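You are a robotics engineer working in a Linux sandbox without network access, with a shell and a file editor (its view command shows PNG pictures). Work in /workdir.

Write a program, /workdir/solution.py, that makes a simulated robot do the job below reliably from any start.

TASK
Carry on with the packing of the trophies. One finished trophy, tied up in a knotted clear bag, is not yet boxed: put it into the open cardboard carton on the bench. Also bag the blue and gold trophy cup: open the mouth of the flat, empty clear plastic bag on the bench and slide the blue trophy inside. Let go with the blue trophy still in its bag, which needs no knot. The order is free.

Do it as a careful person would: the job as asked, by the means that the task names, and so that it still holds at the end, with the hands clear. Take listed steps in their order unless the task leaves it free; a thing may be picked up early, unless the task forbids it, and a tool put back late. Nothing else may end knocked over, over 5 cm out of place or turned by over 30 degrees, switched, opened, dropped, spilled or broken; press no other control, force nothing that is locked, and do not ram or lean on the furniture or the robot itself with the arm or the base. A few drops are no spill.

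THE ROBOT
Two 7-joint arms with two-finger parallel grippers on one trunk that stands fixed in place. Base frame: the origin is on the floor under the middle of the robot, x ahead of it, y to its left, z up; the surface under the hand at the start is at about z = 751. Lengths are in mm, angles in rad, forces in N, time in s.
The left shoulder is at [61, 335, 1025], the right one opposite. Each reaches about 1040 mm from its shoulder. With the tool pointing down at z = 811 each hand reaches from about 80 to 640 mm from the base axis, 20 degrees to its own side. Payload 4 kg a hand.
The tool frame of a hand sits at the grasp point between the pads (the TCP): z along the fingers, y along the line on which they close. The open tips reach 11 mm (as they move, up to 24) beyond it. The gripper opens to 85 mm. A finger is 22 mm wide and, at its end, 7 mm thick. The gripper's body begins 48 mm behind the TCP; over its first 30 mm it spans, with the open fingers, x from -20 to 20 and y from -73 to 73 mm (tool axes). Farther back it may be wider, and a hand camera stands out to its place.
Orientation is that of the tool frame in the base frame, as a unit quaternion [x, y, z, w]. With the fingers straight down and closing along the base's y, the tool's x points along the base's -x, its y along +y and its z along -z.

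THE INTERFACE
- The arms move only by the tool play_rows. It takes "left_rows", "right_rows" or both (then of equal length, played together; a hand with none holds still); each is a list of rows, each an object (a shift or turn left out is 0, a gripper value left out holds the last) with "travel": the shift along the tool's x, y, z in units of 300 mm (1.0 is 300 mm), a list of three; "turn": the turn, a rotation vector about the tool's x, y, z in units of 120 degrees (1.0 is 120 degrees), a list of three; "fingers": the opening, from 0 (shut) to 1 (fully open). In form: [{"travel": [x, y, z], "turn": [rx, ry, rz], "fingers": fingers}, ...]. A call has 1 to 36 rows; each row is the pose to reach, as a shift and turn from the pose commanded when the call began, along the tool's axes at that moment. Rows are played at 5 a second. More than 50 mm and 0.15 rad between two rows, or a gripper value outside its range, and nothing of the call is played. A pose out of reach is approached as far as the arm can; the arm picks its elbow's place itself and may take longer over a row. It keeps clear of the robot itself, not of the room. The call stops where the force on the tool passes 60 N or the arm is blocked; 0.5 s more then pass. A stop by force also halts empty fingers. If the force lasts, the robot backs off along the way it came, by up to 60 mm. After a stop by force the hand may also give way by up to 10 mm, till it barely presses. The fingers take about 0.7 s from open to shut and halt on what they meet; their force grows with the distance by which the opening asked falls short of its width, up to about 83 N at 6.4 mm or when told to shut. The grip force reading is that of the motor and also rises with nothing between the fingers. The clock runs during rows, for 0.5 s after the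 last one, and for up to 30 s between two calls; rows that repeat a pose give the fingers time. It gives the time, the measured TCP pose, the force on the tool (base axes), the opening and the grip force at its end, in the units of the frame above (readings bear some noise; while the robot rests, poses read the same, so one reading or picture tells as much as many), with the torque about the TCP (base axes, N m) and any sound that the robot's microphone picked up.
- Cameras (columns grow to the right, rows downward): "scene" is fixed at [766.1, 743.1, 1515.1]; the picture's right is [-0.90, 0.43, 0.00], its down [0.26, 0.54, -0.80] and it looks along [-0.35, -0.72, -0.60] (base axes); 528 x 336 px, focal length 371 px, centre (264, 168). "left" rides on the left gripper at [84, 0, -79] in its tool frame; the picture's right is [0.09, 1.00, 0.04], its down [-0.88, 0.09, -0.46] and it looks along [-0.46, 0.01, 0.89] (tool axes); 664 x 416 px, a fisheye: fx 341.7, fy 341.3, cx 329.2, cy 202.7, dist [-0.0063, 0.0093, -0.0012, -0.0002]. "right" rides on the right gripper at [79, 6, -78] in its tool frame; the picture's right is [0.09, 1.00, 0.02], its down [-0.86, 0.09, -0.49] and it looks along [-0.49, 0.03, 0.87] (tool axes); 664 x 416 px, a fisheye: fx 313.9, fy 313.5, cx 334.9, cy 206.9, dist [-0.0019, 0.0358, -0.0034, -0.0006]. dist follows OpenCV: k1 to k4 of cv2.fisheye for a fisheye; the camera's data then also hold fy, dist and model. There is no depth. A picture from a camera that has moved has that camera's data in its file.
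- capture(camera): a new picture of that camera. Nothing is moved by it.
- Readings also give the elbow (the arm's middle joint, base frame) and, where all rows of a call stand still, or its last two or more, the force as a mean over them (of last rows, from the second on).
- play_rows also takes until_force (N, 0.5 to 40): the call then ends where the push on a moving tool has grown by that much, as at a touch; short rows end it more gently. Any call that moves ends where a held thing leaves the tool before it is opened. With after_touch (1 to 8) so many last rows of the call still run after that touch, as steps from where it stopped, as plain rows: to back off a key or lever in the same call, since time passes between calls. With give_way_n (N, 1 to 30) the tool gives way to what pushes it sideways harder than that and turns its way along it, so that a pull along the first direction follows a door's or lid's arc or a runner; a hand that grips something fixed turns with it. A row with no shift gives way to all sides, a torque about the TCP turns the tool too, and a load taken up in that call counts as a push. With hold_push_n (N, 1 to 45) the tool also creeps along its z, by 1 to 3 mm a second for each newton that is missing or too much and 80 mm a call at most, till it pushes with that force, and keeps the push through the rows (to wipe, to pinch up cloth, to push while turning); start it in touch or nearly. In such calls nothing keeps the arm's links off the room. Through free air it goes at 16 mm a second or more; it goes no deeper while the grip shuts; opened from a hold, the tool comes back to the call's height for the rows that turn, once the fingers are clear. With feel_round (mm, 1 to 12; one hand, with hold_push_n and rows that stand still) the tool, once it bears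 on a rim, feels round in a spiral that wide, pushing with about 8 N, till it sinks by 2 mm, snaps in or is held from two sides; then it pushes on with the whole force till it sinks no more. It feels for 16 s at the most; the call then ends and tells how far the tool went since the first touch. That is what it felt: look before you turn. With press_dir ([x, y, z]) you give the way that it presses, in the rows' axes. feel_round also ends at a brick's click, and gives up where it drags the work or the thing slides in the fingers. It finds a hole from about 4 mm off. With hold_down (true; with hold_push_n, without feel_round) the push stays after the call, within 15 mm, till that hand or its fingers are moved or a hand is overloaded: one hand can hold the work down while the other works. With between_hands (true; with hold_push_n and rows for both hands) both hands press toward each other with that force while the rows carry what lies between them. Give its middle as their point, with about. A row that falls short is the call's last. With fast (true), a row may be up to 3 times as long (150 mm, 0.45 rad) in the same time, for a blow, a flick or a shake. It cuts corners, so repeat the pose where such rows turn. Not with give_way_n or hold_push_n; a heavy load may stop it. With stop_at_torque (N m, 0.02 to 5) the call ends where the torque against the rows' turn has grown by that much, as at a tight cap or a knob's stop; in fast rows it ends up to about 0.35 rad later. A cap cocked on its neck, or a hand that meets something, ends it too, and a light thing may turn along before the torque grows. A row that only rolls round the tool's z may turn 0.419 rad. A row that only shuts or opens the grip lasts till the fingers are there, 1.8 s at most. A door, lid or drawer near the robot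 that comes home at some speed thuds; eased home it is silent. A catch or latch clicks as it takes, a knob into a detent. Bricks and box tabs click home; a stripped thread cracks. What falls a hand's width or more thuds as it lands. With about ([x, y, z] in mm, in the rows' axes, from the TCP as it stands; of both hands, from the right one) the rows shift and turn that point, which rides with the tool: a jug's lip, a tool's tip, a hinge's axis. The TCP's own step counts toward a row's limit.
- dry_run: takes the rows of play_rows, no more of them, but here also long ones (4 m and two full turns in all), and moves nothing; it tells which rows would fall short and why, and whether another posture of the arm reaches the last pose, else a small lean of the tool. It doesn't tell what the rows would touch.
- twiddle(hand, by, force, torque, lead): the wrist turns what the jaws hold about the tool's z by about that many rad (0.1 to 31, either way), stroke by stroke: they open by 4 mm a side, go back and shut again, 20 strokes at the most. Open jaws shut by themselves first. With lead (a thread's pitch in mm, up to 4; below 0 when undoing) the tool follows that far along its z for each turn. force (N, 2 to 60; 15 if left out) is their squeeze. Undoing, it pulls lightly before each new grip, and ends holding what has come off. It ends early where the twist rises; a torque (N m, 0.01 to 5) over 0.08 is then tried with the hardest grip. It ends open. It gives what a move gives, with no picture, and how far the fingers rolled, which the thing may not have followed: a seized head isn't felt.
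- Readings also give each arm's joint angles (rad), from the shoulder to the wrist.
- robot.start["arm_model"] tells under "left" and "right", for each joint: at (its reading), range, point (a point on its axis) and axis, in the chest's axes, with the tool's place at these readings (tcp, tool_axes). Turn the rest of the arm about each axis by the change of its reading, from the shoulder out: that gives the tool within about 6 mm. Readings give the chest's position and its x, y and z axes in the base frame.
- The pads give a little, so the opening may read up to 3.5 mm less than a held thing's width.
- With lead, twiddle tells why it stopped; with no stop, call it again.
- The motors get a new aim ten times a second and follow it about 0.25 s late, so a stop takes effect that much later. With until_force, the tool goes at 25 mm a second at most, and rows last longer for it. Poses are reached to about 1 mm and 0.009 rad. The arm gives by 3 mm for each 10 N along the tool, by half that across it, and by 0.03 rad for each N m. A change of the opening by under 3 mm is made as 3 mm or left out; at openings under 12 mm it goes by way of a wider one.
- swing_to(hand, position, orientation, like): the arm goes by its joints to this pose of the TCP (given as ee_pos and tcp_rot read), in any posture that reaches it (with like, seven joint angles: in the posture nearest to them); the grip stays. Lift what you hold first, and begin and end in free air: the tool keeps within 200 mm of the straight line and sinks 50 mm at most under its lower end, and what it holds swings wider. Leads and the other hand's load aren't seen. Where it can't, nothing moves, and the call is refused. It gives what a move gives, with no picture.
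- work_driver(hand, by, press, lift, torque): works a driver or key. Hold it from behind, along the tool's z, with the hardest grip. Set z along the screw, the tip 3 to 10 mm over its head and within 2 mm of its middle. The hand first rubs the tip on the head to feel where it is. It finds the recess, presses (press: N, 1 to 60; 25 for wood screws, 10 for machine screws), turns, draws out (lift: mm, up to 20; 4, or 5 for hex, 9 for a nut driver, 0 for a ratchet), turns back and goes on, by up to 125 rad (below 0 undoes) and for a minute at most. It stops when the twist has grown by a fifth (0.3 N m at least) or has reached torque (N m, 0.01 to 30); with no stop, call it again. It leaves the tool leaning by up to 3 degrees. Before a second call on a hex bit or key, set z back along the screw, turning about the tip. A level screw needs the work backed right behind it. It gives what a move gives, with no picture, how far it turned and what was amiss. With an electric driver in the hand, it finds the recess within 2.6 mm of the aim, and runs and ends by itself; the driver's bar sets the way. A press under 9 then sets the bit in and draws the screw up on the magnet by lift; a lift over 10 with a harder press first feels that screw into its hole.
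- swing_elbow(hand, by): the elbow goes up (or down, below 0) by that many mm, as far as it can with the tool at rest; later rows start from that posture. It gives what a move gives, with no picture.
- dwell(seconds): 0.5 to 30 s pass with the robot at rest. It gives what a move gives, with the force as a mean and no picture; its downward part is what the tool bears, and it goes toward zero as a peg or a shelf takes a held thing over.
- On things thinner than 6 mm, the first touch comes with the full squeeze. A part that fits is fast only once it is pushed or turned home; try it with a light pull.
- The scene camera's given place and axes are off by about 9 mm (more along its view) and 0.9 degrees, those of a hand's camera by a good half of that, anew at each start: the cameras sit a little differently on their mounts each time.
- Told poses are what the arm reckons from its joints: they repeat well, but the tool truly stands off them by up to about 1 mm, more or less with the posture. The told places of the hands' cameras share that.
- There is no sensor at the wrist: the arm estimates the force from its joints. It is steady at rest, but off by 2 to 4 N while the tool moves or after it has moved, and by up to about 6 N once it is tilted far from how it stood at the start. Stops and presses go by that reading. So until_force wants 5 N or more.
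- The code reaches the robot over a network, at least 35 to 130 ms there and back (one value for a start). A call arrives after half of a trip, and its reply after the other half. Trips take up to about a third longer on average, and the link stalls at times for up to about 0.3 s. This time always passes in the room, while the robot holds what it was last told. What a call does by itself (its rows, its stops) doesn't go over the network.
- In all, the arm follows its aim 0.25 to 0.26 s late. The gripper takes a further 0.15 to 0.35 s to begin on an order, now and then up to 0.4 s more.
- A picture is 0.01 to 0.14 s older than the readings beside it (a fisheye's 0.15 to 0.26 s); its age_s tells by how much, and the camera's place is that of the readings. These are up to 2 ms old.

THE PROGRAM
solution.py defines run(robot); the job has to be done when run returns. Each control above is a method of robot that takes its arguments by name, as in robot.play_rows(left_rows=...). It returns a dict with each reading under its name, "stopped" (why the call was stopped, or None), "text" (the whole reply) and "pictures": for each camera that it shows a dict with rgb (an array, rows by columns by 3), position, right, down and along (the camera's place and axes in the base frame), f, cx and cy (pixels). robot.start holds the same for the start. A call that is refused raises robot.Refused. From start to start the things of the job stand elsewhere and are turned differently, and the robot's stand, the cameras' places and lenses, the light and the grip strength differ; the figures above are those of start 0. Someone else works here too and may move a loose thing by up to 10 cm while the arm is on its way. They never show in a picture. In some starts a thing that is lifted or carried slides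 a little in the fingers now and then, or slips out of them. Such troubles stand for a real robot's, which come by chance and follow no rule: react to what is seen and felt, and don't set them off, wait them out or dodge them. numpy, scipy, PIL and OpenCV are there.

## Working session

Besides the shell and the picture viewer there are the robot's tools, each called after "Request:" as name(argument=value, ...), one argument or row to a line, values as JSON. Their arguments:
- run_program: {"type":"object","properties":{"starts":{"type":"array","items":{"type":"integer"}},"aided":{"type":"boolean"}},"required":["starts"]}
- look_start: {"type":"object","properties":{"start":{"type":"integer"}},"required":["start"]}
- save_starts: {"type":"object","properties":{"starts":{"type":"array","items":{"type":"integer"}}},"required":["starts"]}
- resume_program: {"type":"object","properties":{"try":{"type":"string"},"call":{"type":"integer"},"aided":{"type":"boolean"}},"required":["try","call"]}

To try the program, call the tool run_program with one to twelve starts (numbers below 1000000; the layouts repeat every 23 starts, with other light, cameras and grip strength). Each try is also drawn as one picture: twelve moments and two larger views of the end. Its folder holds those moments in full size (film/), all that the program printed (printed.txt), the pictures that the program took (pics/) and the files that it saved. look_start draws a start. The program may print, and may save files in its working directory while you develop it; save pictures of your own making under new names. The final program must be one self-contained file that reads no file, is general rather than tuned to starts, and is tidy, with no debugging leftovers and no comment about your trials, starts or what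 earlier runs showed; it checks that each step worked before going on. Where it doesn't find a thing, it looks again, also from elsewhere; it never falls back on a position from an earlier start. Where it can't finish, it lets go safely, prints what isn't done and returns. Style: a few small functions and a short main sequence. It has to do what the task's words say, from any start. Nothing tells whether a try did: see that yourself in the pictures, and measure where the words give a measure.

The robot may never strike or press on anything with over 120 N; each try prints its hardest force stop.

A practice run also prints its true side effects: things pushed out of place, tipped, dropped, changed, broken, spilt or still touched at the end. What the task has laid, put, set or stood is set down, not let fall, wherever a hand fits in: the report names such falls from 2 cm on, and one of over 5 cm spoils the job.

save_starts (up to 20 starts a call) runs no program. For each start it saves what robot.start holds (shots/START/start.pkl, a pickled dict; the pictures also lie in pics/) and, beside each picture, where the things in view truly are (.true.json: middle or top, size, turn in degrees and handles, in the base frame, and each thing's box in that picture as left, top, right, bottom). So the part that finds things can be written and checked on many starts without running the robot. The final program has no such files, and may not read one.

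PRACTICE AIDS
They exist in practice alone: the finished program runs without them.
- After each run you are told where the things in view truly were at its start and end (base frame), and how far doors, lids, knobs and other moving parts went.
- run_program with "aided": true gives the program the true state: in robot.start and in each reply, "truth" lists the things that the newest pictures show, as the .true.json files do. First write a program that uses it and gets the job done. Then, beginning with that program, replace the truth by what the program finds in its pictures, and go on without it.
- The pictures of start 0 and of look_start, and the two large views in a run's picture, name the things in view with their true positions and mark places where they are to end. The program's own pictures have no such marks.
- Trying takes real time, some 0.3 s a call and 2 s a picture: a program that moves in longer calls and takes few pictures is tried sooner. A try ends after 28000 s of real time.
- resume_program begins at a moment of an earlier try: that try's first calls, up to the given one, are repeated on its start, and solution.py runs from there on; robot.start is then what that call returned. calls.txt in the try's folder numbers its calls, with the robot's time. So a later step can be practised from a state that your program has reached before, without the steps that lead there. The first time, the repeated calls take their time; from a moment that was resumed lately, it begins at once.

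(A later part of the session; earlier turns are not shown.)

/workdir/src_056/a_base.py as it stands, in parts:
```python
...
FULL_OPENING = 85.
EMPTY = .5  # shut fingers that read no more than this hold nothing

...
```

```bash
cd /workdir && cat src/c_find.py src/d_plan.py
```

```text
# ---------------------------------------------------------------- finding things

BENCH_HEIGHT, BAG_LENGTH, BAG_WIDTH = 756., 311., 160.


def lying(guesses, height):
    """Frames on the bench for rows of x, y and heading."""
    return shift(guesses[..., 0], guesses[..., 1], height) @ turn(Z, guesses[..., 2])


def every(*ranges):
    return np.array(list(itertools.product(*ranges)), float)


def around(frame, pitch, *others):
    """Rows of x, y and heading for the places to which a thing may have been moved."""
    return every(*(middle + np.arange(-5, 6) * pitch for middle in frame[:2, 3]),
                 heading(frame[:3, 0]) + np.arange(-24, 25, 8), *others)


def search(score, guesses, spread, keep=48, rounds=9):
    """Refine the best guesses by ever smaller random steps; score gets the rows and how coarse they are (1 to 0)."""
    def rate(rows, coarse):
        return np.concatenate([score(rows[i:i + 2000], coarse) for i in range(0, len(rows), 2000)])

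    random, values = np.random.default_rng(0), rate(guesses, 1)
    for coarse in .68 ** np.arange(rounds):
        seeds = guesses[np.argsort(-values)[:max(3, int(keep * coarse))]]
        tries = seeds[:, None] + coarse * np.multiply(spread, random.normal(size=(len(seeds), 60, len(spread))))
        tries[:, 0] = seeds
        rated = rate(tries.reshape(-1, len(spread)), coarse).reshape(len(seeds), -1)
        guesses, values = tries[np.arange(len(seeds)), rated.argmax(1)], rated.max(1)
    return guesses[values.argmax()], values.max()


def carton_panels():
    """The corners of the carton's walls and open flaps, in its own frame."""
    for side, out, half, height, angle in ((270, 140, 145, 145, 140), (180, 145, 139, 142, 125),
                                           (90, 140, 145, 145, 96), (0, 145, 139, 142, 104)):
        foot, fold = np.array([out, 0, 0]), np.array([out, 0, height])
        tip = fold + 139 * turn(Y, angle)[:3, :3] @ -X
        for low, high in ((foot, fold), (fold, tip)):
            yield apply(turn(Z, side), [low - half * Y, low + half * Y, high + half * Y, high - half * Y])


def edge_distances(view, bins):
    """For each of several directions, how far each pixel is from an edge that runs that way."""
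    dx, dy = (cv2.Sobel(blur(view.light, 1), -1, *order) * 100 for order in ((1, 0), (0, 1)))
    edges = (cv2.Canny(np.int16(dx), np.int16(dy), 14, 36, L2gradient=True) > 0) & view.usable
    direction = np.arctan2(dx, -dy)
    return np.array([cv2.distanceTransform(np.uint8(~edges | (np.abs(np.sin(direction - angle)) > .26)), cv2.DIST_L2, 3)
                     for angle in np.arange(bins) * np.pi / bins])


def find_carton(views, height, scale, near=None):
    """The carton's frame and scale, from the edges of its walls and flaps, and how well they fit."""
    bins, panels = 12, np.array(list(carton_panels()))
    edges = np.concatenate([panels[:, [1, 2]], panels[:, [2, 3]], panels[1::2, [3, 0]], panels[::2, [0, 1]]])
    distances = [edge_distances(view, bins) for view in views]

    def score(guesses, coarse):
        marks = np.linspace(edges[:, 0], edges[:, 1], 5 if coarse == 1 else 9, axis=1)[:, 1:-1]
        points = apply(lying(guesses, height), marks.reshape(-1, 3) * guesses[:, 3, None, None])
        total = 0
        for view, distance in zip(views, distances):
            pixels = view.pixels(points).reshape(len(guesses), *marks.shape[:2], 2)
            run = np.gradient(pixels, axis=2)
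            direction = np.rint(np.arctan2(run[..., 1], run[..., 0]) * bins / np.pi).astype(int) % bins
            inside = np.clip(pixels, 0, np.subtract(view.usable.shape[::-1], 1))
            column, row = np.moveaxis(np.rint(inside).astype(int), 3, 0)
            seen = view.usable[row, column] & (inside == pixels).all(3)
            support = 1 / (1 + (distance[direction, row, column] / (1.5 + 9 * coarse)) ** 2)
            total += (seen * (support - .1 - .25 * coarse)).mean((1, 2))
        return total / len(views)

    if near is None:
        guesses = every(range(420, 1080, 32), range(-820, -60, 32), range(0, 360, 8), [scale])
        quarters = search(score, guesses, [16, 16, 4, .01])[0] + np.outer(range(0, 360, 90), [0, 0, 1, 0])
        best, fit = search(score, np.repeat(quarters, 4, 0), [10, 10, 3, .01])
    else:
        best, fit = search(score, around(near, 22, [scale]), [12, 12, 4, 0])
    return lying(best, height), best[3], fit


# The ends of round things, from the tip inward: rows of (distance from the middle toward the foot, radius).
TROPHY_CUP = np.array([(-113, 30), (-106, 29.4), (-95, 28.5), (-84, 27.6), (-73, 26.7)])
TROPHY_FOOT = np.array([(113.5, 13.5), (110, 13.5), (100, 11), (93, 11)])
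PACK_TOP = np.array([(-119, 33), (-110, 33), (-85, 38.5), (-60, 40), (-35, 41), (-10, 37)])
PACK_FOOT = np.array([(119, 16.5), (110, 16.5), (90, 19), (65, 24.5), (40, 28), (15, 34)])


def axis_frame(frame, scale):
    """For a round thing that lies at a bench frame: the frame at its middle whose z runs toward its foot."""
    return frame @ pointing(26 * scale * Z, 0, 6)


def outline(view, axes, shape, grow):
    """For many poses of a round thing: points on the outline of one of its ends, pushed outward by grow."""
    along, radii = axes[:, None, :3, 2], shape[:, 1:]
    middles, outward = place(axes)[:, None] + shape[:, :1] * along, np.sign(shape[0, 0]) * along
    sight = unit(middles - place(view.pose))
    side = unit(np.cross(along, sight))
    bulge = np.cross(along, side) * np.sign((sight * outward).sum(2, keepdims=True))
    flanks = [(middles + sign * (radii + grow) * side)[:, 1:] for sign in (-1, 1)]
    tip = [(middles + radii * (part * side + np.sqrt(1 - part ** 2) * bulge) + grow * outward)[:, :1]
           for part in np.linspace(-.75, .75, 6)]
    return np.concatenate(flanks + tip, 1)


def contrast(view, image, axes, shape, margin):
    """By how much a map is higher just inside an outline than just outside it."""
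    inner, outer = (view.at(image, outline(view, axes, shape, grow)) for grow in (-margin, margin))
    return inner - outer


def along_axis(view, image, axes, first, last):
    return view.at(image, apply(axes, np.linspace(first, last, 8)[:, None] * Z))


def seen_mean(samples):
    """The mean of each row over all views; what could not be seen counts a little against it."""
    samples = np.hstack(samples)
    return np.nansum(samples, 1) / np.where(np.isnan(samples), .3, 1).sum(1)


def trophy_fit(views, axes, scale, coarse):
    cup, foot, stem = [], [], []
    for view in views:
        blue, gold = (blur(image, 1 + 4 * coarse) for image in (view.blue, view.gold))
        cup.append(contrast(view, blue, axes, TROPHY_CUP * scale, 2.5 + 12 * coarse))
        foot.append(contrast(view, gold, axes, TROPHY_FOOT * scale, 2.5 + 8 * coarse))
        stem.append(along_axis(view, gold - .3, axes, 0, 110 * scale))
    return .6 * seen_mean(cup) + .25 * seen_mean(foot) + (.1 + .3 * coarse) * seen_mean(stem)


def pack_fit(views, axes, scale, coarse):
    film, bare = [], []
    for view in views:
        milky, shiny = blur(view.greenness + .3 * view.blueness, 1 + 4 * coarse), blur(view.blue + view.gold, 4)
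        for end in (PACK_TOP * scale, PACK_FOOT * scale):
            film.append(np.tanh(contrast(view, milky, axes, end, 8 + 10 * coarse) / .04 - .7))
            bare += [view.at(shiny, outline(view, axes, end, grow)) for grow in (-20, 12)]
    return seen_mean(film) - 2 * np.maximum(seen_mean(bare) - .05, 0)


def find_round(fit, views, bench, near=None):
    """The axis frame of the trophy or the pack, lying on the bench outside the carton, and how well it fits."""
    def score(guesses, coarse):
        axes = axis_frame(lying(guesses, bench.height), bench.scale)
        moved = 0 if near is None else np.linalg.norm(apply(axes - near, [100 * Z, -100 * Z]), axis=2).max(1)
        return fit(views, axes, bench.scale, coarse) - np.interp(moved, [20, 100], [0, .1])

    guesses = every(range(200, 860, 22), range(-700, 700, 22), range(0, 360, 15))
    guesses = guesses[np.abs(apply(inverse(bench.carton), guesses)[:, :2]).max(1) > 165 * bench.scale]
    if near is not None:
        guesses = guesses[np.linalg.norm(guesses[:, :2] - near[:2, 3], axis=1) < 140]
    best, value = search(score, guesses, [9, 9, 6])
    return axis_frame(lying(best, bench.height), bench.scale), value


def find_bag(views, height, scale, near=None):
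    """The frame at the middle of the flat bag, with x from its mouth to its closed end, and how well it fits."""
    half = np.array([BAG_LENGTH, BAG_WIDTH, 0]) * scale / 2
    border = np.array([(x, y, 0) for x in (-1, 1) for y in (-.7, -.25, .25, .7)] +
                      [(x, y, 0) for y in (-1, 1) for x in np.linspace(-.85, .85, 7)])

    def score(guesses, coarse):
        inner, outer = (apply(lying(guesses, height + 2), border * half + np.fix(border) * sign * (6 + 14 * coarse))
                        for sign in (-1, 1))
        films = [(view, blur(view.film, 2 + 4 * coarse)) for view in views]
        return seen_mean([np.tanh((view.at(film, inner) - view.at(film, outer)) / .2) for view, film in films])

    guesses = every(range(440, 1000, 22), range(-350, 450, 22), range(-48, 49, 8)) if near is None else around(near, 22)
    best, value = search(score, guesses, [9, 9, 3])
    return lying(best, height), value


def front_edge(view, bag, scale):
    """The frame at the middle of the edge of the bag's mouth, which may bulge or be drawn askew."""
    mouth, film = bag @ shift(-BAG_LENGTH * scale / 2, 0, 0), blur(view.film, 2)
    across = np.nan_to_num(view.at(film, plane(mouth @ shift(30, 0, 3), 10, 110, 1))).mean(0) > .2
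    mouth = mouth @ shift(0, np.sum(np.flatnonzero(across) - 110) / max(across.sum(), 1), 0)
    along = np.nan_to_num(view.at(film, plane(mouth @ shift(3 * Z), 45, 10, 1))).mean(1)
    return mouth @ shift(np.argmax(along[8:] - along[:-8]) - 41, 0, 0)


# ---------------------------------------------------------------- keeping clear

LEAST_ROOM, AMPLE_ROOM = 8., 30.


def hand_balls(opening):
    """Balls (x, y, z, radius) in the tool frame that cover the gripper, its cameras and the wrist."""
    gap = opening / 2
    finger = (gap + 3, 14 - .15 * opening, 11), (gap + 7, -12, 14), (.7 * gap + 17, -38, 18), (.3 * gap + 42, -65, 21)
    return np.array([(0, side * y, z, radius) for side in (-1, 1) for y, z, radius in finger] +
                    [(0, 0, -back, 40 + back / 50) for back in range(95, 280, 36)] +
                    [(78, 0, -92, 27), (58, -24, -165, 30), (58, 24, -165, 30)])


def posed(pose, balls):
    centres = apply(pose, balls[:, :3])
    return np.concatenate([centres, balls[:, 3:] + 0 * centres[..., :1]], -1)


def round_balls(axis, scale):
    """Balls that cover the trophy or the pack at an axis frame."""
    profile = (-88, 38), (-50, 47), (-10, 45), (30, 37), (70, 26), (104, 20)
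    return posed(axis, scale * np.array([(4, 0, along, radius) for along, radius in profile]))


def arm_balls(arm, joints, opening):
    """The tool's poses and the balls that cover the whole arm, for many postures."""
    tool, points, axes = arm.forward(joints)
    shoulder, elbow, wrist = np.swapaxes(points[:, 1::2], 0, 1)
    centres = [*np.linspace(shoulder, elbow, 5)[1:], *np.linspace(elbow, wrist, 9)[1:-1],
               wrist - 18 * axes[:, 5], wrist + 18 * axes[:, 5]]
    links = np.insert(np.stack(centres, 1), 3, [55, 55, 55, 68, 60, 54, 48, 44, 44, 44, 48, 42, 42], axis=2)
    return tool, np.concatenate([links, posed(tool, hand_balls(opening))], 1)


def obstacles(bench):
    """Boxes, as pose and half size: the robot's mast and columns, the shelf's zone and the carton's panels."""
    yield shift(-30, 0, 1000), (24, 24, 900)
    for side in (-1, 1):
        yield shift(60, 330 * side, 800), (48, 48, 160)
    yield bench.work @ shift(bench.scale * np.array([415, 0, 700])), bench.scale * np.array([300, 900, 190])
    for corners in carton_panels():
        first, second, _, last = apply(bench.carton, corners * bench.scale)
        pose, sides = shift((second + last) / 2), np.array([second - first, last - first])
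        pose[:3, :3] = unit(np.vstack([sides, np.cross(*sides)])).T
        yield pose, (*np.linalg.norm(sides, axis=1) / 2, 2)


class Space:
    """The room that one arm has, with the thing that it holds, among the other things."""

    def __init__(self, rig, bench, hand, opening=None, handling=None):
        self.rig, self.bench, self.hand, self.arm = rig, bench, hand, rig.arms[hand]
        self.opening = rig.opening(hand) if opening is None else opening
        self.boxes = [(inverse(pose), half) for pose, half in obstacles(bench)]
        other, = set(HANDS) - {hand}
        things = [axis for name, axis in bench.lying.items() if name not in (handling, 'bag')]
        if rig.held[other] is not None:
            things.append(rig.pose(other) @ rig.held[other])
        _, (balls,) = arm_balls(rig.arms[other], rig.joints(other)[None], rig.opening(other))
        self.things = round_balls(np.reshape(things, (-1, 4, 4)), bench.scale).reshape(-1, 4)
        self.balls = np.vstack([balls, self.things])

    def room(self, joints, held=None):
        """For many postures: the least gap to anything, and the height of the lowest part over the bench."""
        tool, balls = arm_balls(self.arm, joints, self.opening)
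        gaps = [6 * ((balls[..., 2] - balls[..., 3]).min(1) - self.bench.height)]
        if held is not None:
            balls = np.concatenate([balls, round_balls(tool @ held, self.bench.scale)], 1)
        centres, radii = balls[..., :3].reshape(-1, 3), balls[..., 3]
        nearest = (cdist(centres, self.balls[:, :3]) - self.balls[:, 3]).min(1, initial=np.inf)
        for into_box, half in self.boxes:
            outside = np.maximum(np.abs(apply(into_box, centres)) - half, 0)
            nearest = np.minimum(nearest, np.sqrt(np.einsum('ij,ij->i', outside, outside)))
        gaps.append((nearest.reshape(radii.shape) - radii).min(1))
        return np.minimum(*gaps), (balls[..., 2] - radii).min(1) - self.bench.height

    def trace(self, way, held=None, joints=None):
        """The gaps along many ways (a list of stacks of poses), below zero where out of reach, and the last postures."""
        joints, gaps = self.arm.upright(way[0])[0] if joints is None else joints, []
        for pose in [way[0]] + [pose for a, b in zip(way, way[1:]) for pose in between(a, b, steps(a, b, 40, .2))]:
            joints, short = self.arm.follow(joints, pose)
            gaps.append(np.minimum(self.room(joints, held)[0], AMPLE_ROOM) - 5 * np.maximum(short - .5, 0))
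        return np.array(gaps), joints

    def route(self, goal):
        """Postures that lead clear of everything from where the arm is to the upright posture for a pose."""
        now, ((end,), (short,)) = self.rig.joints(self.hand), self.arm.upright(goal[None])
        held = self.rig.held[self.hand]
        end_gaps, end_heights = self.room(np.array([now, end]), held)
        floor = min(*end_heights, 140 * self.bench.scale) - 2 * AMPLE_ROOM

        def postures(detours):
            return np.linspace(now, end, 4) + np.pad(detours.reshape(-1, 2, 7), ((0, 0), (1, 1), (0, 0)))

        def gaps(detours):
            stops = postures(detours)
            joints = np.linspace(stops[:, :-1], stops[:, 1:], 12, endpoint=False, axis=2).reshape(-1, 7)
            gap, height = self.room(joints, held)
            beyond = np.abs(np.clip(stops, *self.arm.limits) - stops)[:, 1:-1].sum((1, 2))
            return np.minimum(gap, height - floor).reshape(len(detours), -1) - 1000 * beyond[:, None]

        def score(detours, _):
            lack = np.maximum(1.5 * AMPLE_ROOM - gaps(detours), 0)
            return -np.sqrt((lack ** 2).sum(1)) - 10 * np.linalg.norm(detours, axis=1)

        if short < 3 and gaps(np.zeros((1, 14))).min() >= min(1.5 * AMPLE_ROOM, end_gaps.min() - 1):
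            return [end]
        best, _ = search(score, np.random.default_rng(0).normal(0, .3, (400, 14)), [.15] * 14, keep=8, rounds=6)
        if short >= 3 or gaps(best[None]).min() < min(LEAST_ROOM, end_gaps[0] - 1):
            raise Setback(f'the {self.hand} arm has no clear way')
        return postures(best)[0, 1:]


def choose(gaps, awkwardness, choices, spread):
    """The choice that keeps clear best without being awkward, or None if none keeps clear."""
    def score(rows, _):
        gap = gaps(rows)
        return gap.min(0) + gap.mean(0) + 3 * np.minimum(gap.min(0) - 2 * LEAST_ROOM, 0) - (awkwardness(rows) ** 2).sum(1)

    best, _ = search(score, choices, spread, keep=24, rounds=8)
    note('choice', best.round(), gaps(best[None])[:, 0].round())
    return best if gaps(best[None]).min() > LEAST_ROOM else None


def travel(rig, bench, hand, goal):
    for joints in Space(rig, bench, hand).route(goal):
        rig.swing(hand, joints)


def park(rig, bench, hand):
    side = 1 if hand == 'left' else -1
    travel(rig, bench, hand, leaning([330, 520 * side, bench.height + 370], 180 + 70 * side, 0, 0))
```

```bash
cd /workdir && cat src/e_look.py src/f_pack.py; cat t18.py; cat dev.py; cat tv.py fv.py pv.py lg.sh; ls runs | tail -30
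```

```text
# ---------------------------------------------------------------- looking

# For the left and the right hand: x, y, the camera's side, and toward where and how far the tool leans.
STATIONS = (((360, 220, 180, 0, 0), (360, -220, 180, 0, 0)), ((430, 300, 270, 0, 15), (390, -250, 170, -10, 30)),
            ((480, 90, 310, 310, 65), (390, -420, 90, 0, 30)), ((480, 150, 0, 0, 28), (380, -540, 15, 15, 65)))
LEAST_FIT = {'pack': .55, 'trophy': .38, 'bag': .35, 'carton': .15}


def locate(name, views, bench, near=None):
    if name == 'bag':
        return find_bag(views, bench.height, bench.scale, near)
    return find_round(pack_fit if name == 'pack' else trophy_fit, views, bench, near)


def find(name, views, bench, near=None):
    """Note where the pack, the trophy or the bag lies, or forget it; tell whether the views show it."""
    frame, fit = locate(name, views, bench, near)
    note('find', name, round(fit, 2), place(frame).round() if near is None else difference(near, frame)[0].round())
    if near is not None: keep('near_' + name, views, bench, near, frame)  # DEBUG
    bench.lying.pop(name, None)
    if fit > LEAST_FIT[name] * (1 if near is None else .7):
        bench.lying[name] = frame if near is None or steps(near, frame, 8, .06) > 1 else near
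    return name in bench.lying


def look_again(rig, bench, hand, name):
    """Where a thing lies now, as one hand sees it."""
    if not find(name, rig.look(hand), bench, bench.lying[name]):
        raise Setback(f'the {name} is no longer where it was')
    return bench.lying[name]


def station_poses(station, height):
    return {hand: [leaning([x, y, height], *angles)] for hand, (x, y, *angles) in zip(HANDS, station)}


def tour(rig, height, order=1):
    """The views of the bench by the left and by the right hand from all stations."""
    views = []
    for station in STATIONS[::order]:
        rig.try_move(station_poses(station, height), opening=0.)
        views.append(rig.look(*HANDS))
    return zip(*views[::order])


def spot(name, left, right, bench):
    """Look for a thing in the views of a tour, first in those that face its usual part of the bench."""
    groups = {'bag': (left[0], left[3], right[1]), 'pack': (left[0], left[1], left[3]),
              'trophy': (left[0], left[2], right[0])}
    return any(find(name, views, bench) for views in (groups.pop(name), *groups.values()))


def survey(rig):
    """Measure the bench and find the things on it."""
    first = [View(picture, camera, rig) for camera, picture in rig.state['pictures'].items()]
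    overhead = min(rig.pose(hand)[2, 3] for hand in HANDS) + 30
    rig.try_move(station_poses(STATIONS[0], overhead), opening=0.)
    for hand in HANDS:
        rig.untwist(hand)
    for order, rise in (1, 0), (-1, 40), (1, 70):
        (left, right), scene = tour(rig, overhead + rise, order), rig.look('scene')
        calibrate(rig, [*first, *left, *right, *scene])
        height = bench_height([view for view in first if view.camera in HANDS] + [*left, *right])
        carton, scale, fit = find_carton([left[2], *right[1:], *scene], height, height / BENCH_HEIGHT)
        note('carton', round(fit, 2), place(carton).round(1), round(scale, 3))
        bench = SimpleNamespace(height=height, scale=scale, overhead=overhead, carton=carton, lying={}, pinched=False)
        for name in ('bag', 'pack', 'trophy'):
            spot(name, left, right, bench)
        if fit > LEAST_FIT['carton'] and 'bag' in bench.lying:
            bench.work = bench.lying['bag']
            return bench
    raise Setback('the carton or the bag is not to be seen')


def seek(rig, bench, *names):
    """Make sure that these things' places are known; tour the bench again for those that are not."""
    if all(name in bench.lying for name in names):
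        return
    bench.overhead += 15
    for hand, (pose,) in station_poses(STATIONS[0], bench.overhead).items():
        travel(rig, bench, hand, pose)
    left, right = tour(rig, bench.overhead)
    for name in names:
        if name not in bench.lying and not spot(name, left, right, bench):
            raise Setback(f'the {name} is not to be seen on the bench')


# ---------------------------------------------------------------- taking and setting down

def try_grip(rig, bench, hand, name, way_to, opening):
    """Go along the way to a thing, looking again at both stops on it, and grip it; tell whether that worked."""
    before = bench.lying[name]
    rig.grip(hand, opening)
    travel(rig, bench, hand, way_to(before)[0])
    thing = look_again(rig, bench, hand, name)
    if steps(before, thing, 30, .25) > 1:
        return False
    above, close, grip = way_to(thing)
    rig.move(hand, close, pace=25)
    latest, fit = locate(name, rig.look(hand), bench, thing)
    note('close', name, round(fit, 2), difference(thing, latest)[0].round())
    if fit < LEAST_FIT[name] or steps(thing, latest, 30, .25) == 1:
        if rig.try_move({hand: [grip]}, pace=10, until_force=8) and rig.grip(hand, 0, 3) > opening / 2 - 10:
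            note('held', rig.opening(hand), rig.state[hand + '_finger_force'])
            del bench.lying[name]
            rig.held[hand], rig.trails[hand] = inverse(rig.pose(hand)) @ thing, [rig.pose(hand)]
            return True
        note('grip failed', rig.state['stopped'], rig.opening(hand))
        rig.grip(hand, opening)
    rig.move(hand, close, above, pace=25)
    return False


def take(rig, bench, hand, name, plan, way, opening):
    """Plan a grip on a thing and take it, anew if it was moved or missed; return the plan's choice."""
    for _ in range(3):
        choice = plan(rig, bench)
        if choice is None:
            raise Setback(f'the {name} lies where the {hand} hand cannot take it')
        if try_grip(rig, bench, hand, name, lambda thing: way(thing, bench.scale, choice), opening):
            return choice
    raise Setback(f'the grip on the {name} failed')


def release(rig, hand, clear):
    rig.grip(hand, min(max(rig.opening(hand) + 12, 28), FULL_OPENING))
    rig.held[hand] = None
    rig.trails.pop(hand, None)
    if not rig.try_move({hand: [clear]}, pace=15):
        rig.move(hand, clear, pace=15, until_force=10)


def let_go(rig, bench):
    """Take whatever a hand still holds back the way it came and set it down; then park both hands."""
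    for hand in HANDS[::-1]:
        trail = rig.trails.pop(hand, None)
        if trail and rig.opening(hand) > EMPTY:
            rig.try_move({hand: trail[:2:-1]}, pace=30)
            rig.try_move({hand: [shift(2 * Z) @ trail[0]]}, pace=10, until_force=6)
            release(rig, hand, rig.pose(hand) @ shift(-60 * Z))
        rig.held[hand] = None
        rig.try_move({hand: [shift(max(bench.height + 150 - rig.pose(hand)[2, 3], 0) * Z) @ rig.pose(hand)]})
    for hand in HANDS:
        park(rig, bench, hand)


def top_grip(scale, tilt):
    """The tool's pose in a round thing's axis frame for a grip from above, leaning over the foot by tilt."""
    return shift(9 * scale, 0, 42 * scale) @ turn(Y, -84 - tilt) @ turn(Z, 180)


def descent(thing, scale, choices):
    """The way down to a grip from above; it begins where the camera sees the whole thing."""
    tilt = choices.T[0]
    grip = thing @ top_grip(scale, tilt)
    return [shift(130 * Z) @ thing @ top_grip(scale, np.maximum(tilt, 30)), shift(25 * Z) @ grip @ shift(-45 * Z), grip]


def carry_over(rig, bench, hand, choice, goal):
    """Lift a thing that is held from above and bring the hand to a pose."""
    rig.move(hand, descent(rig.pose(hand) @ rig.held[hand], bench.scale, choice)[0], pace=20)
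    travel(rig, bench, hand, goal)
    if rig.opening(hand) < 10:
        raise Setback(f'the {hand} hand has lost what it held')


def set_down(rig, bench, hand, way):
    above, low, laid = way
    rig.move(hand, low, pace=25)
    rig.try_move({hand: [laid]}, pace=10, until_force=6)
    note('laid', round((place(rig.pose(hand) @ rig.held[hand])[2] - bench.height) / bench.scale), rig.force(hand), rig.opening(hand))
    release(rig, hand, low)
    rig.move(hand, above, pace=30)


def relay(rig, bench, name):
    """Move the pack or the trophy to the free place before the bag, where the right hand can take it well."""
    aside, yaw = (20, -90) if name == 'pack' else (-60, 85)

    def laying(choices):
        frame = bench.work @ shift(-283 * bench.scale, aside + choices.T[1], 0) @ turn(Z, yaw + choices.T[2])
        return descent(axis_frame(frame, bench.scale), bench.scale, choices)

    def plan(*_):
        space = Space(rig, bench, hand, FULL_OPENING, name)
        return choose(lambda rows: np.vstack([space.trace(descent(bench.lying[name], bench.scale, rows))[0],
                                              space.trace(laying(rows))[0]]),
                      lambda rows: rows / [25, 15, 8], every([0, 15, 30], [0], [0]), [5, 10, 5])

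    for hand in HANDS:
        park(rig, bench, hand)
    for hand in HANDS[::1 if name == 'pack' else -1]:
        if plan() is not None:
            break
    choice = take(rig, bench, hand, name, plan, descent, FULL_OPENING)
    way, held = laying(choice), rig.held[hand]
    carry_over(rig, bench, hand, choice, way[0])
    set_down(rig, bench, hand, way)
    bench.lying[name] = way[2] @ held
    look_again(rig, bench, hand, name)
    park(rig, bench, hand)


# ---------------------------------------------------------------- boxing the pack

def boxing_way(rig, bench, choices):
    """For rows of choices: the way from above the carton down into the gap along its middle."""
    tilt, yaw, roll, pitch, along, spare, up, back, aside, lean = choices.T
    pack = bench.carton @ shift(along, 0, 35 * bench.scale + spare) @ pointing(0 * Z, yaw, pitch + 5) @ turn(Z, roll)
    laid = pack @ top_grip(bench.scale, tilt)
    out = unit((place(bench.carton) - rig.arms['right'].shoulder) * [1, 1, 0])
    offset = np.stack([335 * bench.scale + up, back, aside], -1) @ [Z, -out, np.cross(out, Z)]
    return [shift(offset) @ turn(np.cross(out, Z), lean, place(laid)) @ laid, shift(75 * Z) @ laid, laid]


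def plan_boxing(rig, bench):
    picking, laying = (Space(rig, bench, 'right', opening, 'pack') for opening in (FULL_OPENING, 70))

    def gaps(choices):
        held = inverse(top_grip(bench.scale, choices[:, 0]))
        return np.vstack([picking.trace(descent(bench.lying['pack'], bench.scale, choices))[0],
                          laying.trace(boxing_way(rig, bench, choices), held)[0]])

    def awkwardness(choices):
        tilt, yaw = choices.T[:2]
        return np.column_stack([tilt / 25, np.maximum(np.abs(tilt - 19) - 19, 0), (yaw - 180 * np.round(yaw / 180)) / 4,
                                (yaw - 180) / 90, choices[:, 2:] / [15, 3, 10, 4, 25, 100, 60, 25]])

    choices = every([0, 12, 24, 36], [0, 180], range(-45, 46, 15), [0], [0], [0], [0], [0, 60, 120], [0], [0, 15, 30])
    return choose(gaps, awkwardness, choices, [5, 3, 7, 2, 5, 3, 15, 20, 20, 6])


def follow_carton(rig, bench, choice):
    """Look at the carton from above it, and go along if it has been moved."""
    views = rig.look('right', 'scene')
    carton, _, fit = find_carton(views, bench.height, bench.scale, bench.carton)
    note('carton again', round(fit, 2), difference(bench.carton, carton)[0].round())
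    keep('above', rig, bench, views)
    if fit > LEAST_FIT['carton'] and steps(bench.carton, carton, 18, .1) > 1:
        bench.carton = carton
        way = boxing_way(rig, bench, choice[None])
        if Space(rig, bench, 'right').trace(way, rig.held['right'])[0].min() < 0:
            raise Setback('the carton was moved')
        travel(rig, bench, 'right', way[0][0])


def box_pack(rig, bench):
    seek(rig, bench, 'pack')
    park(rig, bench, 'left')
    if plan_boxing(rig, bench) is None:
        relay(rig, bench, 'pack')
    choice = take(rig, bench, 'right', 'pack', plan_boxing, descent, FULL_OPENING)
    carry_over(rig, bench, 'right', choice, boxing_way(rig, bench, choice)[0])
    follow_carton(rig, bench, choice)
    set_down(rig, bench, 'right', boxing_way(rig, bench, choice))
    keep('boxed', rig, bench, rig.look('right'))
from t15 import *
import dev
OB=['mast','colR','colL','shelf']+['carton']*8
def why(sp,j,held):
    tool,b=arm_balls(sp.arm,j,sp.opening); b=b[0]; out=[(6*((b[:,2]-b[:,3]).min()-sp.bench.height),'bench',(b[:,2]-b[:,3]).argmin())]
    if held is not None: b=np.vstack([b,round_balls(tool@held,sp.bench.scale)[0]])
    S=np.vstack([sp.balls,[0,0,0,0]]); d=cdist(b[:,:3],S[:,:3])-S[:,3]-b[:,3:]; i,k=np.unravel_index(d.argmin(),d.shape); out.append((d.min(),f'ball{k}',i))
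    for n,(T,h) in zip(OB,sp.boxes):
        d=np.linalg.norm(np.maximum(np.abs(apply(T,b[:,:3]))-h,0),axis=1)-b[:,3]; out.append((d.min(),n,d.argmin()))
    o=min(out); lim=np.flatnonzero((np.abs(j[0]-sp.arm.limits)<.01).any(0))
    return f'{o[0]:.0f}:{o[1]}/{o[2]}'+(f' lim{lim+1}' if len(lim) else '')
LOG=[]; _room=Space.room
def room(sp,j,held=None):
    if len(j)==1: LOG.append((sp,j,held))
    return _room(sp,j,held)
Space.room=room
def nt(t,c,g): print(c.astype(int),int(g.min()),g.argmin(),len(g),why(*LOG[g.argmin()-len(g)]) if g.min()<25 else '',end=' ')
dev.note=nt
for s in ([int(a) for a in sys.argv[1:]] or ALL) if __name__=="__main__" else []:
    rig,B=setup(s); B.lying=dict(bag=B.bag,trophy=B.trophy); B.bag_home=B.bag; t0=time.time(); m=Mouth(B)
    if os.environ.get('REL'): B.lying['trophy']=axis_frame(B.bag@shift(-283*B.scale,eval(os.environ['REL'])[0],0)@turn(Z,eval(os.environ['REL'])[1]),B.scale)
    L=rig.arms['left']; q,sh=L.upright(np.array([m.lip@shift(25*X)@PINCHING,m.lip@leaning([40,0,165],90,0,10),m.lip@leaning([70,20,220],90,0,20)]+[m.holding(d) for d in m.DEPTHS]))
    print(s,round(B.scale,2),place(m.lip)[:2].round().astype(int),int(heading(m.lip[:,0])),int(sh.max()),end=' ')
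    c=plan_bagging(rig,B)
    if c is not None:
        g=rim_grip(B.scale,c); G=[]
        for d in m.DEPTHS:
            a=posed(m.holding(d),hand_balls(0)); T=m.feeding(d,c); b=posed(T@g,hand_balls(6)); D=cdist(a[:,:3],b[:,:3])-a[:,3:]-b[:,3]
            b=round_balls(T,B.scale); a=a[[3,7,8,14,15,16]]
            G.append((round(D.min()),int(d),*map(int,np.unravel_index(D.argmin(),D.shape)),round((cdist(a[:,:3],b[:,:3])-a[:,3:]-b[:,3]).min())))
        print('hands',min(G)[:4],min(g[4] for g in G),end='')
    print()
    if os.environ.get('J'):
        for sp,j,h in LOG[-45:][::2]: print(j[0].round(1))
import glob,pickle,time,sys,os
for f in sorted(glob.glob('/workdir/src/*.py')): exec(compile(open(f).read(),f,'exec'))
from tools import sheet, truth as truth_of
np.set_printoptions(precision=2,suppress=True,linewidth=200)
class Rb: pass
def dataset(s):
    start,raw,state=pickle.load(open(sorted(glob.glob(f'/workdir/runs/02[12]_start{s}/data.pkl'))[-1],'rb'))
    r=Rb(); r.start=start; rig=Rig(r); views=[]
    for p in raw:
        if p['tool'] is not None:
            h=p['camera']; rig.state={h+'_ee_pos':p['tool'][:3,3],h+'_tcp_rot':Rotation.from_matrix(p['tool'][:3,:3]).as_quat(),h+'_opening':p['opening']}
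        views.append(View(p,p['camera'],rig))
    rig.state=state
    T=truth_of(s) if s<43 else start['truth']; g=lambda n:[t for t in T if t['name']==n]
    car=g('packing carton')[0]
    tr=dict(zt=car['foot_top_z'][0],k=car['size'][0]/293,carton=(*car['centre'][:2],car['yaw']),pack=np.array(g('knotted trophy pack')[0]['centre']),trophy=np.array(min(g('trophy cup'),key=lambda t:np.hypot(t['centre'][0]-400,t['centre'][1]+200))['centre']),bag=np.array(g('clear plastic bag')[0]['corners']))
    if os.path.exists(f'/workdir/v/cal{s}.pkl'): m,tr['zv']=pickle.load(open(f'/workdir/v/cal{s}.pkl','rb')); rig.mounts.update(m)
    return rig,views,tr
ALL=range(23,46)
def note(*a): pass
def revive(x):
    if isinstance(x,tuple) and x and x[0]=='View':
        d=x[1]; r=Rb(); r.mounts=d['mounts']
        v=View(dict(position=d['told'][:3,3],right=d['told'][:3,0],down=d['told'][:3,1],along=d['told'][:3,2],f=1,cx=0,cy=0,rgb=d['rgb']),'scene',r); vars(v).update(d); return v
    if isinstance(x,tuple) and x and x[0]=='Rig':
        g=Rig.__new__(Rig); vars(g).update(x[1]); g.arms={}
        for h,a in x[1]['arms'].items(): g.arms[h]=Arm.__new__(Arm); vars(g.arms[h]).update(a)
        return g
    if isinstance(x,tuple) and x and x[0]=='Mouth':
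        m=Mouth.__new__(Mouth); vars(m).update(x[1]); return m
    if isinstance(x,list): return [revive(y) for y in x]
    return x
def load(run,name): return revive(pickle.load(open(f'/workdir/runs/{run}/{name}.pkl','rb')))
def keep(*a): pass
def dots(im,v,pts,col,r=1):
    for p in v.pixels(np.reshape(pts,(-1,3))):
        if np.abs(p).max()<3000: cv2.circle(im,(int(round(p[0])),int(round(p[1]))),r,col,-1)
def ring(ax,z,r,n=32): a=np.linspace(0,2*np.pi,n,endpoint=False); return apply(ax,np.c_[r*np.cos(a),r*np.sin(a),z+0*a])
import json
from PIL import Image
def pic(f):
    d=json.load(open(f[:-4]+'.json')); d['rgb']=np.array(Image.open(f).convert('RGB')); r=Rb(); r.mounts={'scene':np.zeros(6)}; return View(d,'scene',r)
from dev import *
d=sorted(glob.glob('runs/'+sys.argv[1]+'*'))[0]; R=[[],[],[]]
for f in eval("sorted(glob.glob(d+'/feed*.pkl'),key=lambda f:(len(f),f))["+(sys.argv[2] if len(sys.argv)>2 else ':')+"]"):
    vs,L,_=load(d[5:],os.path.basename(f)[:-4])[:3]
    for v,r,(w,h,dz) in zip(vs,R,((200,170,70),(100,85,40),(53,45,50))):
        c=v.pixels(place(L@shift(dz*Z))).astype(int)
        if v.camera=='right': w,h=h,w
        im=np.pad(v.rgb,((h,h),(w,w),(0,0)))[c[1]:c[1]+2*h,c[0]:c[0]+2*w]
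        if v.camera=='right': im=np.rot90(im,-1 if v.pose[2,0]<0 else 1)
        r.append(cv2.resize(im,(250,212),interpolation=cv2.INTER_CUBIC))
sheet(sum(R,[]),len(R[0]),'v/s.png',1)
from dev import *
# fv.py run cams(l/r/lr) scale [slice]
if os.path.exists("v/s.png"): os.remove("v/s.png")
ims=[];sc=float(sys.argv[3]); rows=[]
for d in sorted(glob.glob('runs/'+sys.argv[1]+'*')):
    fs=sorted(glob.glob(d+'/mouth*.pkl'),key=lambda f:(len(f),f))[-1:]+sorted(glob.glob(d+'/feed*.pkl'),key=lambda f:(len(f),f))
    if len(sys.argv)>4: fs=eval('fs['+sys.argv[4]+']')
    for cam in sys.argv[2]:
        row=[]
        for f in fs:
            vs=[v for v in load(d[5:],os.path.basename(f)[:-4])[0] if v.camera[0]==cam]
            im=vs[0].rgb[30:350,150:510].copy() if vs else np.zeros((320,360,3),np.uint8)
            cv2.putText(im,d.split('start')[1]+' '+os.path.basename(f)[:-4],(5,24),0,.8,(255,0,0),2); row.append(im)
        rows.append(row)
n=max(map(len,rows))
sheet([r[i] if i<len(r) else np.zeros((320,360,3),np.uint8) for r in rows for i in range(n)],(n*(int(1500/(360*sc))//n) or int(1500/(360*sc))),'v/s.png',sc)
from dev import *
# pv.py scale cols crop(0/1) run:name:cam ...
if os.path.exists("v/s.png"): os.remove("v/s.png")
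ims=[]
for a in sys.argv[4:]:
    r,names,cam=a.split(':')
    for d in sorted(glob.glob('runs/'+r+'*')):
      for n in names.split(','):
        for f in sorted(glob.glob(f'{d}/{n}.pkl'),key=lambda f:(len(f),f)):
            x=load(d[5:],os.path.basename(f)[:-4]); vs=[y for y in x if isinstance(y,list) and isinstance(y[0],View)][0]
            for v in vs:
                if v.camera[0] in cam:
                    im=(v.rgb[30:350,150:510] if int(sys.argv[3]) else v.rgb).copy(); cv2.putText(im,d.split('start')[1]+' '+os.path.basename(f)[:-4],(5,24),0,.8,(255,0,0),2); ims.append(im)
sheet(ims,int(sys.argv[2]),'v/s.png',float(sys.argv[1]))
for d in runs/$1*; do echo "== $d"; grep -v -E "kept|^[0-9]+ choice" $d/log.txt | grep -E "${2:-.}" | cut -d' ' -f2- | sed 's/  */ /g; s/\. / /g; s/\.\]/]/g; s/\.0\b//g; s/\[ /[/g' | cut -c1-${3:-130} | tr '\n' ';'; echo; done
064_start24
064_start27
064_start29
064_start33
064_start34
064_start37
065_start24
065_start27
065_start29
065_start33
065_start34
065_start37
066_start24
066_start27
066_start29
066_start30
066_start32
066_start33
067_start27
068_start24
068_start27
068_start29
068_start30
068_start33
068_start34
068_start36
068_start37
068_start38
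068_start39
069_start29
```

```bash
cd /workdir && ls runs/068_start24 runs/068_start24/film && bash lg.sh 068 "feed|pinch|SETBACK|in hand|STOP" 70 | cut -c1-900 && python fv.py 068_start24 lr .55
```

```text
runs/068_start24:
calls.txt
fed1.pkl
feed1.pkl
feed2.pkl
feed3.pkl
feed4.pkl
feed5.pkl
feed6.pkl
feed7.pkl
feed8.pkl
film
film.png
held1.pkl
log.txt
mouth1.pkl
near_bag1.pkl
near_trophy1.pkl
pics
printed.txt
ready1.pkl
solution.py
state1.pkl
turning1.pkl

runs/068_start24/film:
00_0s.png
01_14s.png
02_39s.png
03_50s.png
04_70s.png
05_81s.png
06_98s.png
07_118s.png
08_132s.png
09_150s.png
10_180s.png
11_199s.png
== runs/068_start24
pinch firm 8.5 27.4 27.5;pinch 40 [26 -6] 0.8 0.8 19.7;in hand [6.2 1.3 0.6 -0.1 -0.4] 0.21 foot [[5 2 1]];feed -31 True (0.8, [-0, 0, 0]) (6.5, [1, 2, 0]);feed 22 True (0.8, [-0, 0, 1]) (6.5, [3, 3, 0]);feed 76 True (0.8, [0, 1, 1]) (6.5, [1, 3, -0]);feed 129 True (0.8, [-1, 0, -0]) (6.5, [1, 2, 0]);feed 182 True (0.8, [1, 0, -1]) (6.5, [-0, 4, 1]);feed 235 True (0.8, [2, -0, 2]) (6.5, [-4, 4, -1]);
== runs/068_start27
pinch 38 [23 -5] 1.6 1.6 20.5;SETBACK the grip on the trophy failed 160.4;
== runs/068_start29
pinch firm 8.1 27.5 27.5;pinch 39 [25 -6] 0.8 0.8 30.3;in hand [1.5 -0.9 -0.2 1.6 -1.1] 0.19 foot [[-3 -8 -0]];feed -31 True (0.8, [0, -0, 1]) (4.8, [-1, 2, -2]);feed 22 True (0.8, [-1, 0, 1]) (4.8, [0, 2, -1]);feed 76 True (0.8, [-2, -1, -0]) (4.8, [-0, 3, -1]);feed 129 True (0.8, [-0, 0, 2]) (4.8, [-3, 2, -2]);feed 182 True (0.8, [3, 0, -3]) (4.8, [-6, 2, 1]);STOP call 95 play_rows row 3 (right hand): the force on the tool chang;feed 235 False (0.8, [1, 0, -2]) (4.8, [-3, 4, 1]);SETBACK the trophy did not slide into the bag 186.2;
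== runs/068_start30
STOP call 52 play_rows row 8 (right hand): the force on the tool chang;pinch 40 [25 -6] 1.6 1.3 5.2;SETBACK the trophy lies where the right hand cannot take it 183.9;
== runs/068_start33
pinch firm 6.8 27.9 27.9;pinch 40 [26 -4] 1.4 1.4 24.7;in hand [6.4 1 -1.3 -1.3 -0.2] 0.22 foot [[6 7 -2]];feed -31 True (1.4, [-0, 1, -0]) (6.5, [-1, 1, -1]);feed 22 True (1.4, [-1, 1, -1]) (6.5, [-1, -0, -1]);feed 76 True (1.4, [1, 0, -0]) (6.5, [-1, 0, -0]);feed 129 True (1.4, [0, -0, -1]) (6.5, [-1, 0, -1]);feed 182 True (1.4, [3, -0, -4]) (6.5, [-5, 0, 3]);feed 235 True (1.4, [-0, 0, -0]) (6.5, [-2, 1, -2]);STOP call 94 play_rows row 5 (right hand): the force on the tool chang;
== runs/068_start34
pinch firm 5.3 28.7 28.8;pinch 38 [23 -6] 1.2 1.2 92.4;in hand [5.6 1.2 1 -0.3 0 ] 0.24 foot [[6 2 1]];feed -31 True (1.2, [-0, 0, 1]) (5.6, [-3, 1, 1]);feed 22 True (1.2, [-1, -0, -1]) (5.6, [-4, 0, 1]);feed 76 True (1.2, [0, -2, -2]) (5.6, [-4, 0, 1]);feed 129 True (1.2, [0, -2, -0]) (5.6, [-4, 1, 1]);feed 182 True (1.2, [3, -3, -3]) (5.6, [-6, 2, 3]);feed 235 True (1.2, [3, -0, 0]) (5.6, [-6, 0, 1]);
== runs/068_start36
pinch 35 [22 -4] 1.4 1.4 49.7;in hand [4.3 1.5 14.6 -0.2 -1.2] 0.34 foot [[-0 2 15]];feed -31 True (1.4, [-2, -2, -1]) (3.6, [-2, -2, 2]);feed 22 True (1.4, [-2, 2, -1]) (3.6, [-2, -2, 0]);feed 76 True (1.4, [0, -1, -0]) (3.6, [-2, 1, 1]);feed 129 True (1.4, [1, -1, -3]) (3.6, [-2, 0, -0]);feed 182 True (1.4, [1, -0, -4]) (3.6, [-5, 2, 6]);feed 235 True (1.4, [-2, -0, -1]) (3.6, [-4, 0, 0]);STOP call 96 play_rows row 4 (right hand): the force on the tool chang;
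== runs/068_start37
pinch firm 4.8 28.9 28.9;pinch 39 [23 -5] 1.7 1.7 33.4;in hand [5.6 1.3 -2.9 -0.2 1.2] 0.21 foot [[11 2 -3]];feed -31 True (1.7, [1, -1, 2]) (4.8, [1, 0, -0]);feed 22 True (1.7, [0, -1, 2]) (4.8, [4, -1, -0]);feed 76 True (1.7, [-1, -2, 2]) (4.8, [2, -0, 0]);feed 129 True (1.7, [-1, -1, 0]) (4.8, [4, -0, -1]);feed 182 True (1.7, [-0, -2, 1]) (4.8, [2, -1, 0]);feed 235 True (1.7, [5, -2, 2]) (4.8, [-2, -0, -1]);STOP call 96 play_rows row 4 (right hand): the force on the tool chang;
== runs/068_start38
pinch 39 [25 -6] 0.7 0.7 46.4;in hand [4.7 0.8 2.8 -0.2 1.4] 0.2 foot [[11 2 3]];feed -31 True (0.7, [0, 1, 1]) (3.3, [0, 6, -1]);feed 22 True (0.7, [-1, -2, -1]) (3.3, [-1, 6, -2]);feed 76 True (0.7, [-1, 1, 1]) (3.3, [-0, 6, 1]);feed 129 True (0.7, [-1, 0, -1]) (3.3, [-1, 6, -2]);feed 182 True (0.7, [-1, 1, 0]) (3.3, [-2, 7, -1]);feed 235 True (0.4, [1, -0, 1]) (3.3, [-3, 8, -2]);SETBACK the trophy did not slide into the bag 181.8;
== runs/068_start39
pinch 38 [26 -3] 1.3 1.3 10.1;in hand [8.1 1.3 -5.8 1.6 1.2] 0.21 foot [[13 -5 -6]];feed -31 True (1.3, [0, 1, 0]) (6.3, [1, -1, 2]);feed 22 True (1.3, [-0, -0, -0]) (6.3, [1, -1, 1]);feed 76 True (1.3, [-2, -0, 1]) (6.3, [-0, -0, 2]);feed 129 True (1.3, [-1, 1, -1]) (6.3, [0, 0, 1]);feed 182 True (1.3, [0, 0, -1]) (6.3, [-0, -0, 1]);feed 235 True (0.8, [6, 1, 1]) (6.3, [-6, 0, 0]);
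```

View /workdir/v/s.png

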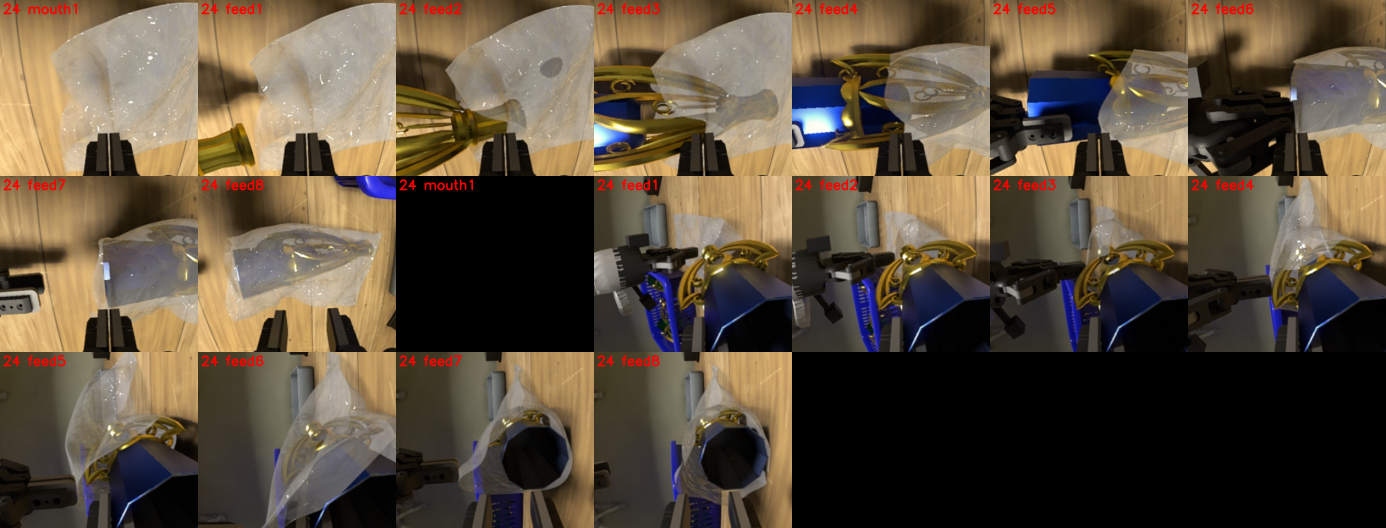

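```bash
cd /workdir && cp -r src src_069 && nproc && sed -i 's/^EMPTY = .5 /EMPTY = .2 /' src/a_base.py && (for g in "23 24 25 26 27 28" "29 30 31 32 33 34" "35 36 37 38 39 40" "41 42 43 44 45"; do OMP_NUM_THREADS=1 python t18.py $g > /tmp/t18_${g:0:2}.txt 2>&1 & done; wait; cat /tmp/t18_{23,29,35,41}.txt | sed 's/  */ /g'); grep -E "choice|STOP|find|laid|close" runs/068_start30/log.txt | cut -c1-150
```

```text
2
23 1.0 [500 37] -4 0 [ 1 -16 -1 76 -3 7 0 -12 -4 -5 7] 30 0 42 hands (-1, 235, 0, 2) 21
24 1.13 [543 95] 0 0 [ 1 0 0 1 0 -1 -1 0 -1 0 -7] 30 0 44 hands (0, 235, 0, 2) 24
25 1.13 [535 94] 1 0 [1 0 0 0 0 0 0 0 0 0 0] 30 0 44 hands (0, 235, 0, 2) 23
26 1.11 [535 61] -4 0 [ 1 0 0 1 0 -1 -1 0 -1 0 -7] 30 0 45 hands (-1, 235, 0, 2) 23
27 1.1 [665 165] -4 0 [ 1 17 7 12 1 5 -1 10 -6 -6 -94] 30 0 42 hands (7, 235, 0, 2) 24
28 1.1 [518 1] -7 0 [ 1 -5 -1 -8 -1 3 0 -4 4 -2 1] 30 0 46 hands (-1, 235, 0, 2) 23
29 1.11 [537 108] -1 0 [ 1 0 0 1 -1 1 0 -2 -4 3 -5] 30 0 43 hands (-1, 235, 0, 2) 23
30 1.13 [468 11] -2 0 [ 1 -33 -9 21 1 25 -7 -17 152 -61 23] 8 0 48 8:carton/27 hands (14, 235, 0, 2) 23
31 1.13 [542 72] 1 0 [1 0 0 0 0 0 0 0 0 0 0] 30 0 44 hands (0, 235, 0, 2) 24
32 0.99 [494 64] -2 0 [ -1 -19 0 29 -2 6 4 -13 -26 -41 -42] 18 4 41 18:carton/23 hands (1, 235, 0, 6) 21
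33 1.14 [549 128] 1 0 [ 1 1 0 -1 0 1 1 2 8 0 -12] 30 0 43 hands (0, 235, 0, 2) 24
34 1.09 [494 105] 0 0 [ 1 -10 -3 8 0 -1 -4 -11 6 -23 -3] 30 0 42 hands (-1, 235, 0, 2) 23
35 0.98 [483 112] 5 0 [ 1 -6 -1 9 0 1 2 0 4 -1 0] 30 0 40 hands (-4, 235, 0, 2) 21
36 0.99 [483 39] 0 0 [ 1 -14 -5 -8 -4 -1 6 0 -2 2 25] 30 0 43 hands (-2, 235, 0, 2) 21
37 1.13 [487 90] 1 0 [ 1 -12 -7 22 -5 18 -10 -33 -54 -77 20] 29 30 45 hands (1, 235, 0, 2) 23
38 1.13 [522 1] -5 0 [ 1 -11 -3 -11 -1 -2 1 -3 10 -12 -12] 30 0 48 hands (0, 235, 0, 2) 23
39 1.1 [535 16] -4 0 [1 0 0 0 0 0 0 0 0 0 0] 30 0 46 hands (-1, 235, 0, 2) 23
40 0.99 [490 -9] -5 0 [ 1 -12 -4 -11 -4 3 7 -2 -8 13 10] 30 0 43 hands (-3, 235, 0, 2) 21
41 0.99 [507 -37] -6 0 [ -1 -4 0 78 -22 8 -4 -13 159 40 -66] 27 4 45 hands (-4, 235, 0, 6) 21
42 1.13 [476 86] 0 0 [ 1 -36 -5 35 0 10 -4 -29 -29 -78 12] 18 4 44 18:carton/27 hands (16, 235, 0, 2) 23
43 1.01 [477 100] 5 0 [ 1 -13 -3 10 0 2 3 -7 -3 -21 7] 30 0 42 hands (-2, 235, 0, 2) 21
44 1.14 [526 72] 0 0 [ 1 -10 -3 12 -2 0 0 -13 -5 -38 -1] 30 0 45 hands (0, 235, 0, 2) 23
45 0.98 [520 33] -5 0 [1 0 0 0 0 0 0 0 0 0 0] 30 0 43 hands (-4, 235, 0, 2) 21
71 find bag 0.7 [644.   2. 854.]
84 find pack 0.71 [306. 283. 883.]
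88 find trophy 0.61 [ 320. -282.  883.]
139 choice [  1. -24. -11.  74.  -3.   9.  -4. -22. 138.  28.  35.] [24. 30. 30. 30. 30. 30. 16. 12. 30. 23. 20. 22. 30. 23. 30. 30. 30. 30. 14.  8. 1
150 choice [0. 0. 0.] [30. 30. 30. 30. 30. 30. 30. 30. 30. 30. 30. 30.]
151 choice [0. 0. 0.] [30. 30. 30. 30. 30. 30. 30. 30. 30. 30. 30. 30.]
178 find trophy 0.79 [ 0. -0.  1.]
182 close trophy 0.31 [ 2. -2. 15.]
205 STOP call 52 play_rows row 8 (right hand): the force on the tool changed by as much as  [-0.3, 0.1, -0.4] [2.6, 2.1, 3.7]
205 laid 26 [2.6 2.1 3.7] 40.0
215 find trophy 0.76 [ 4. -1.  1.]
274 find bag 0.69 [1. 1. 0.]
351 choice [  1.  25.   4.  -4.   4.  23.  -4.  -8. 118.  12. -21.] [-29. -29. -32. -32. -31.  26.  30.  14.   3.  15.  30.  30.  30.  30.  17.   7.  
```

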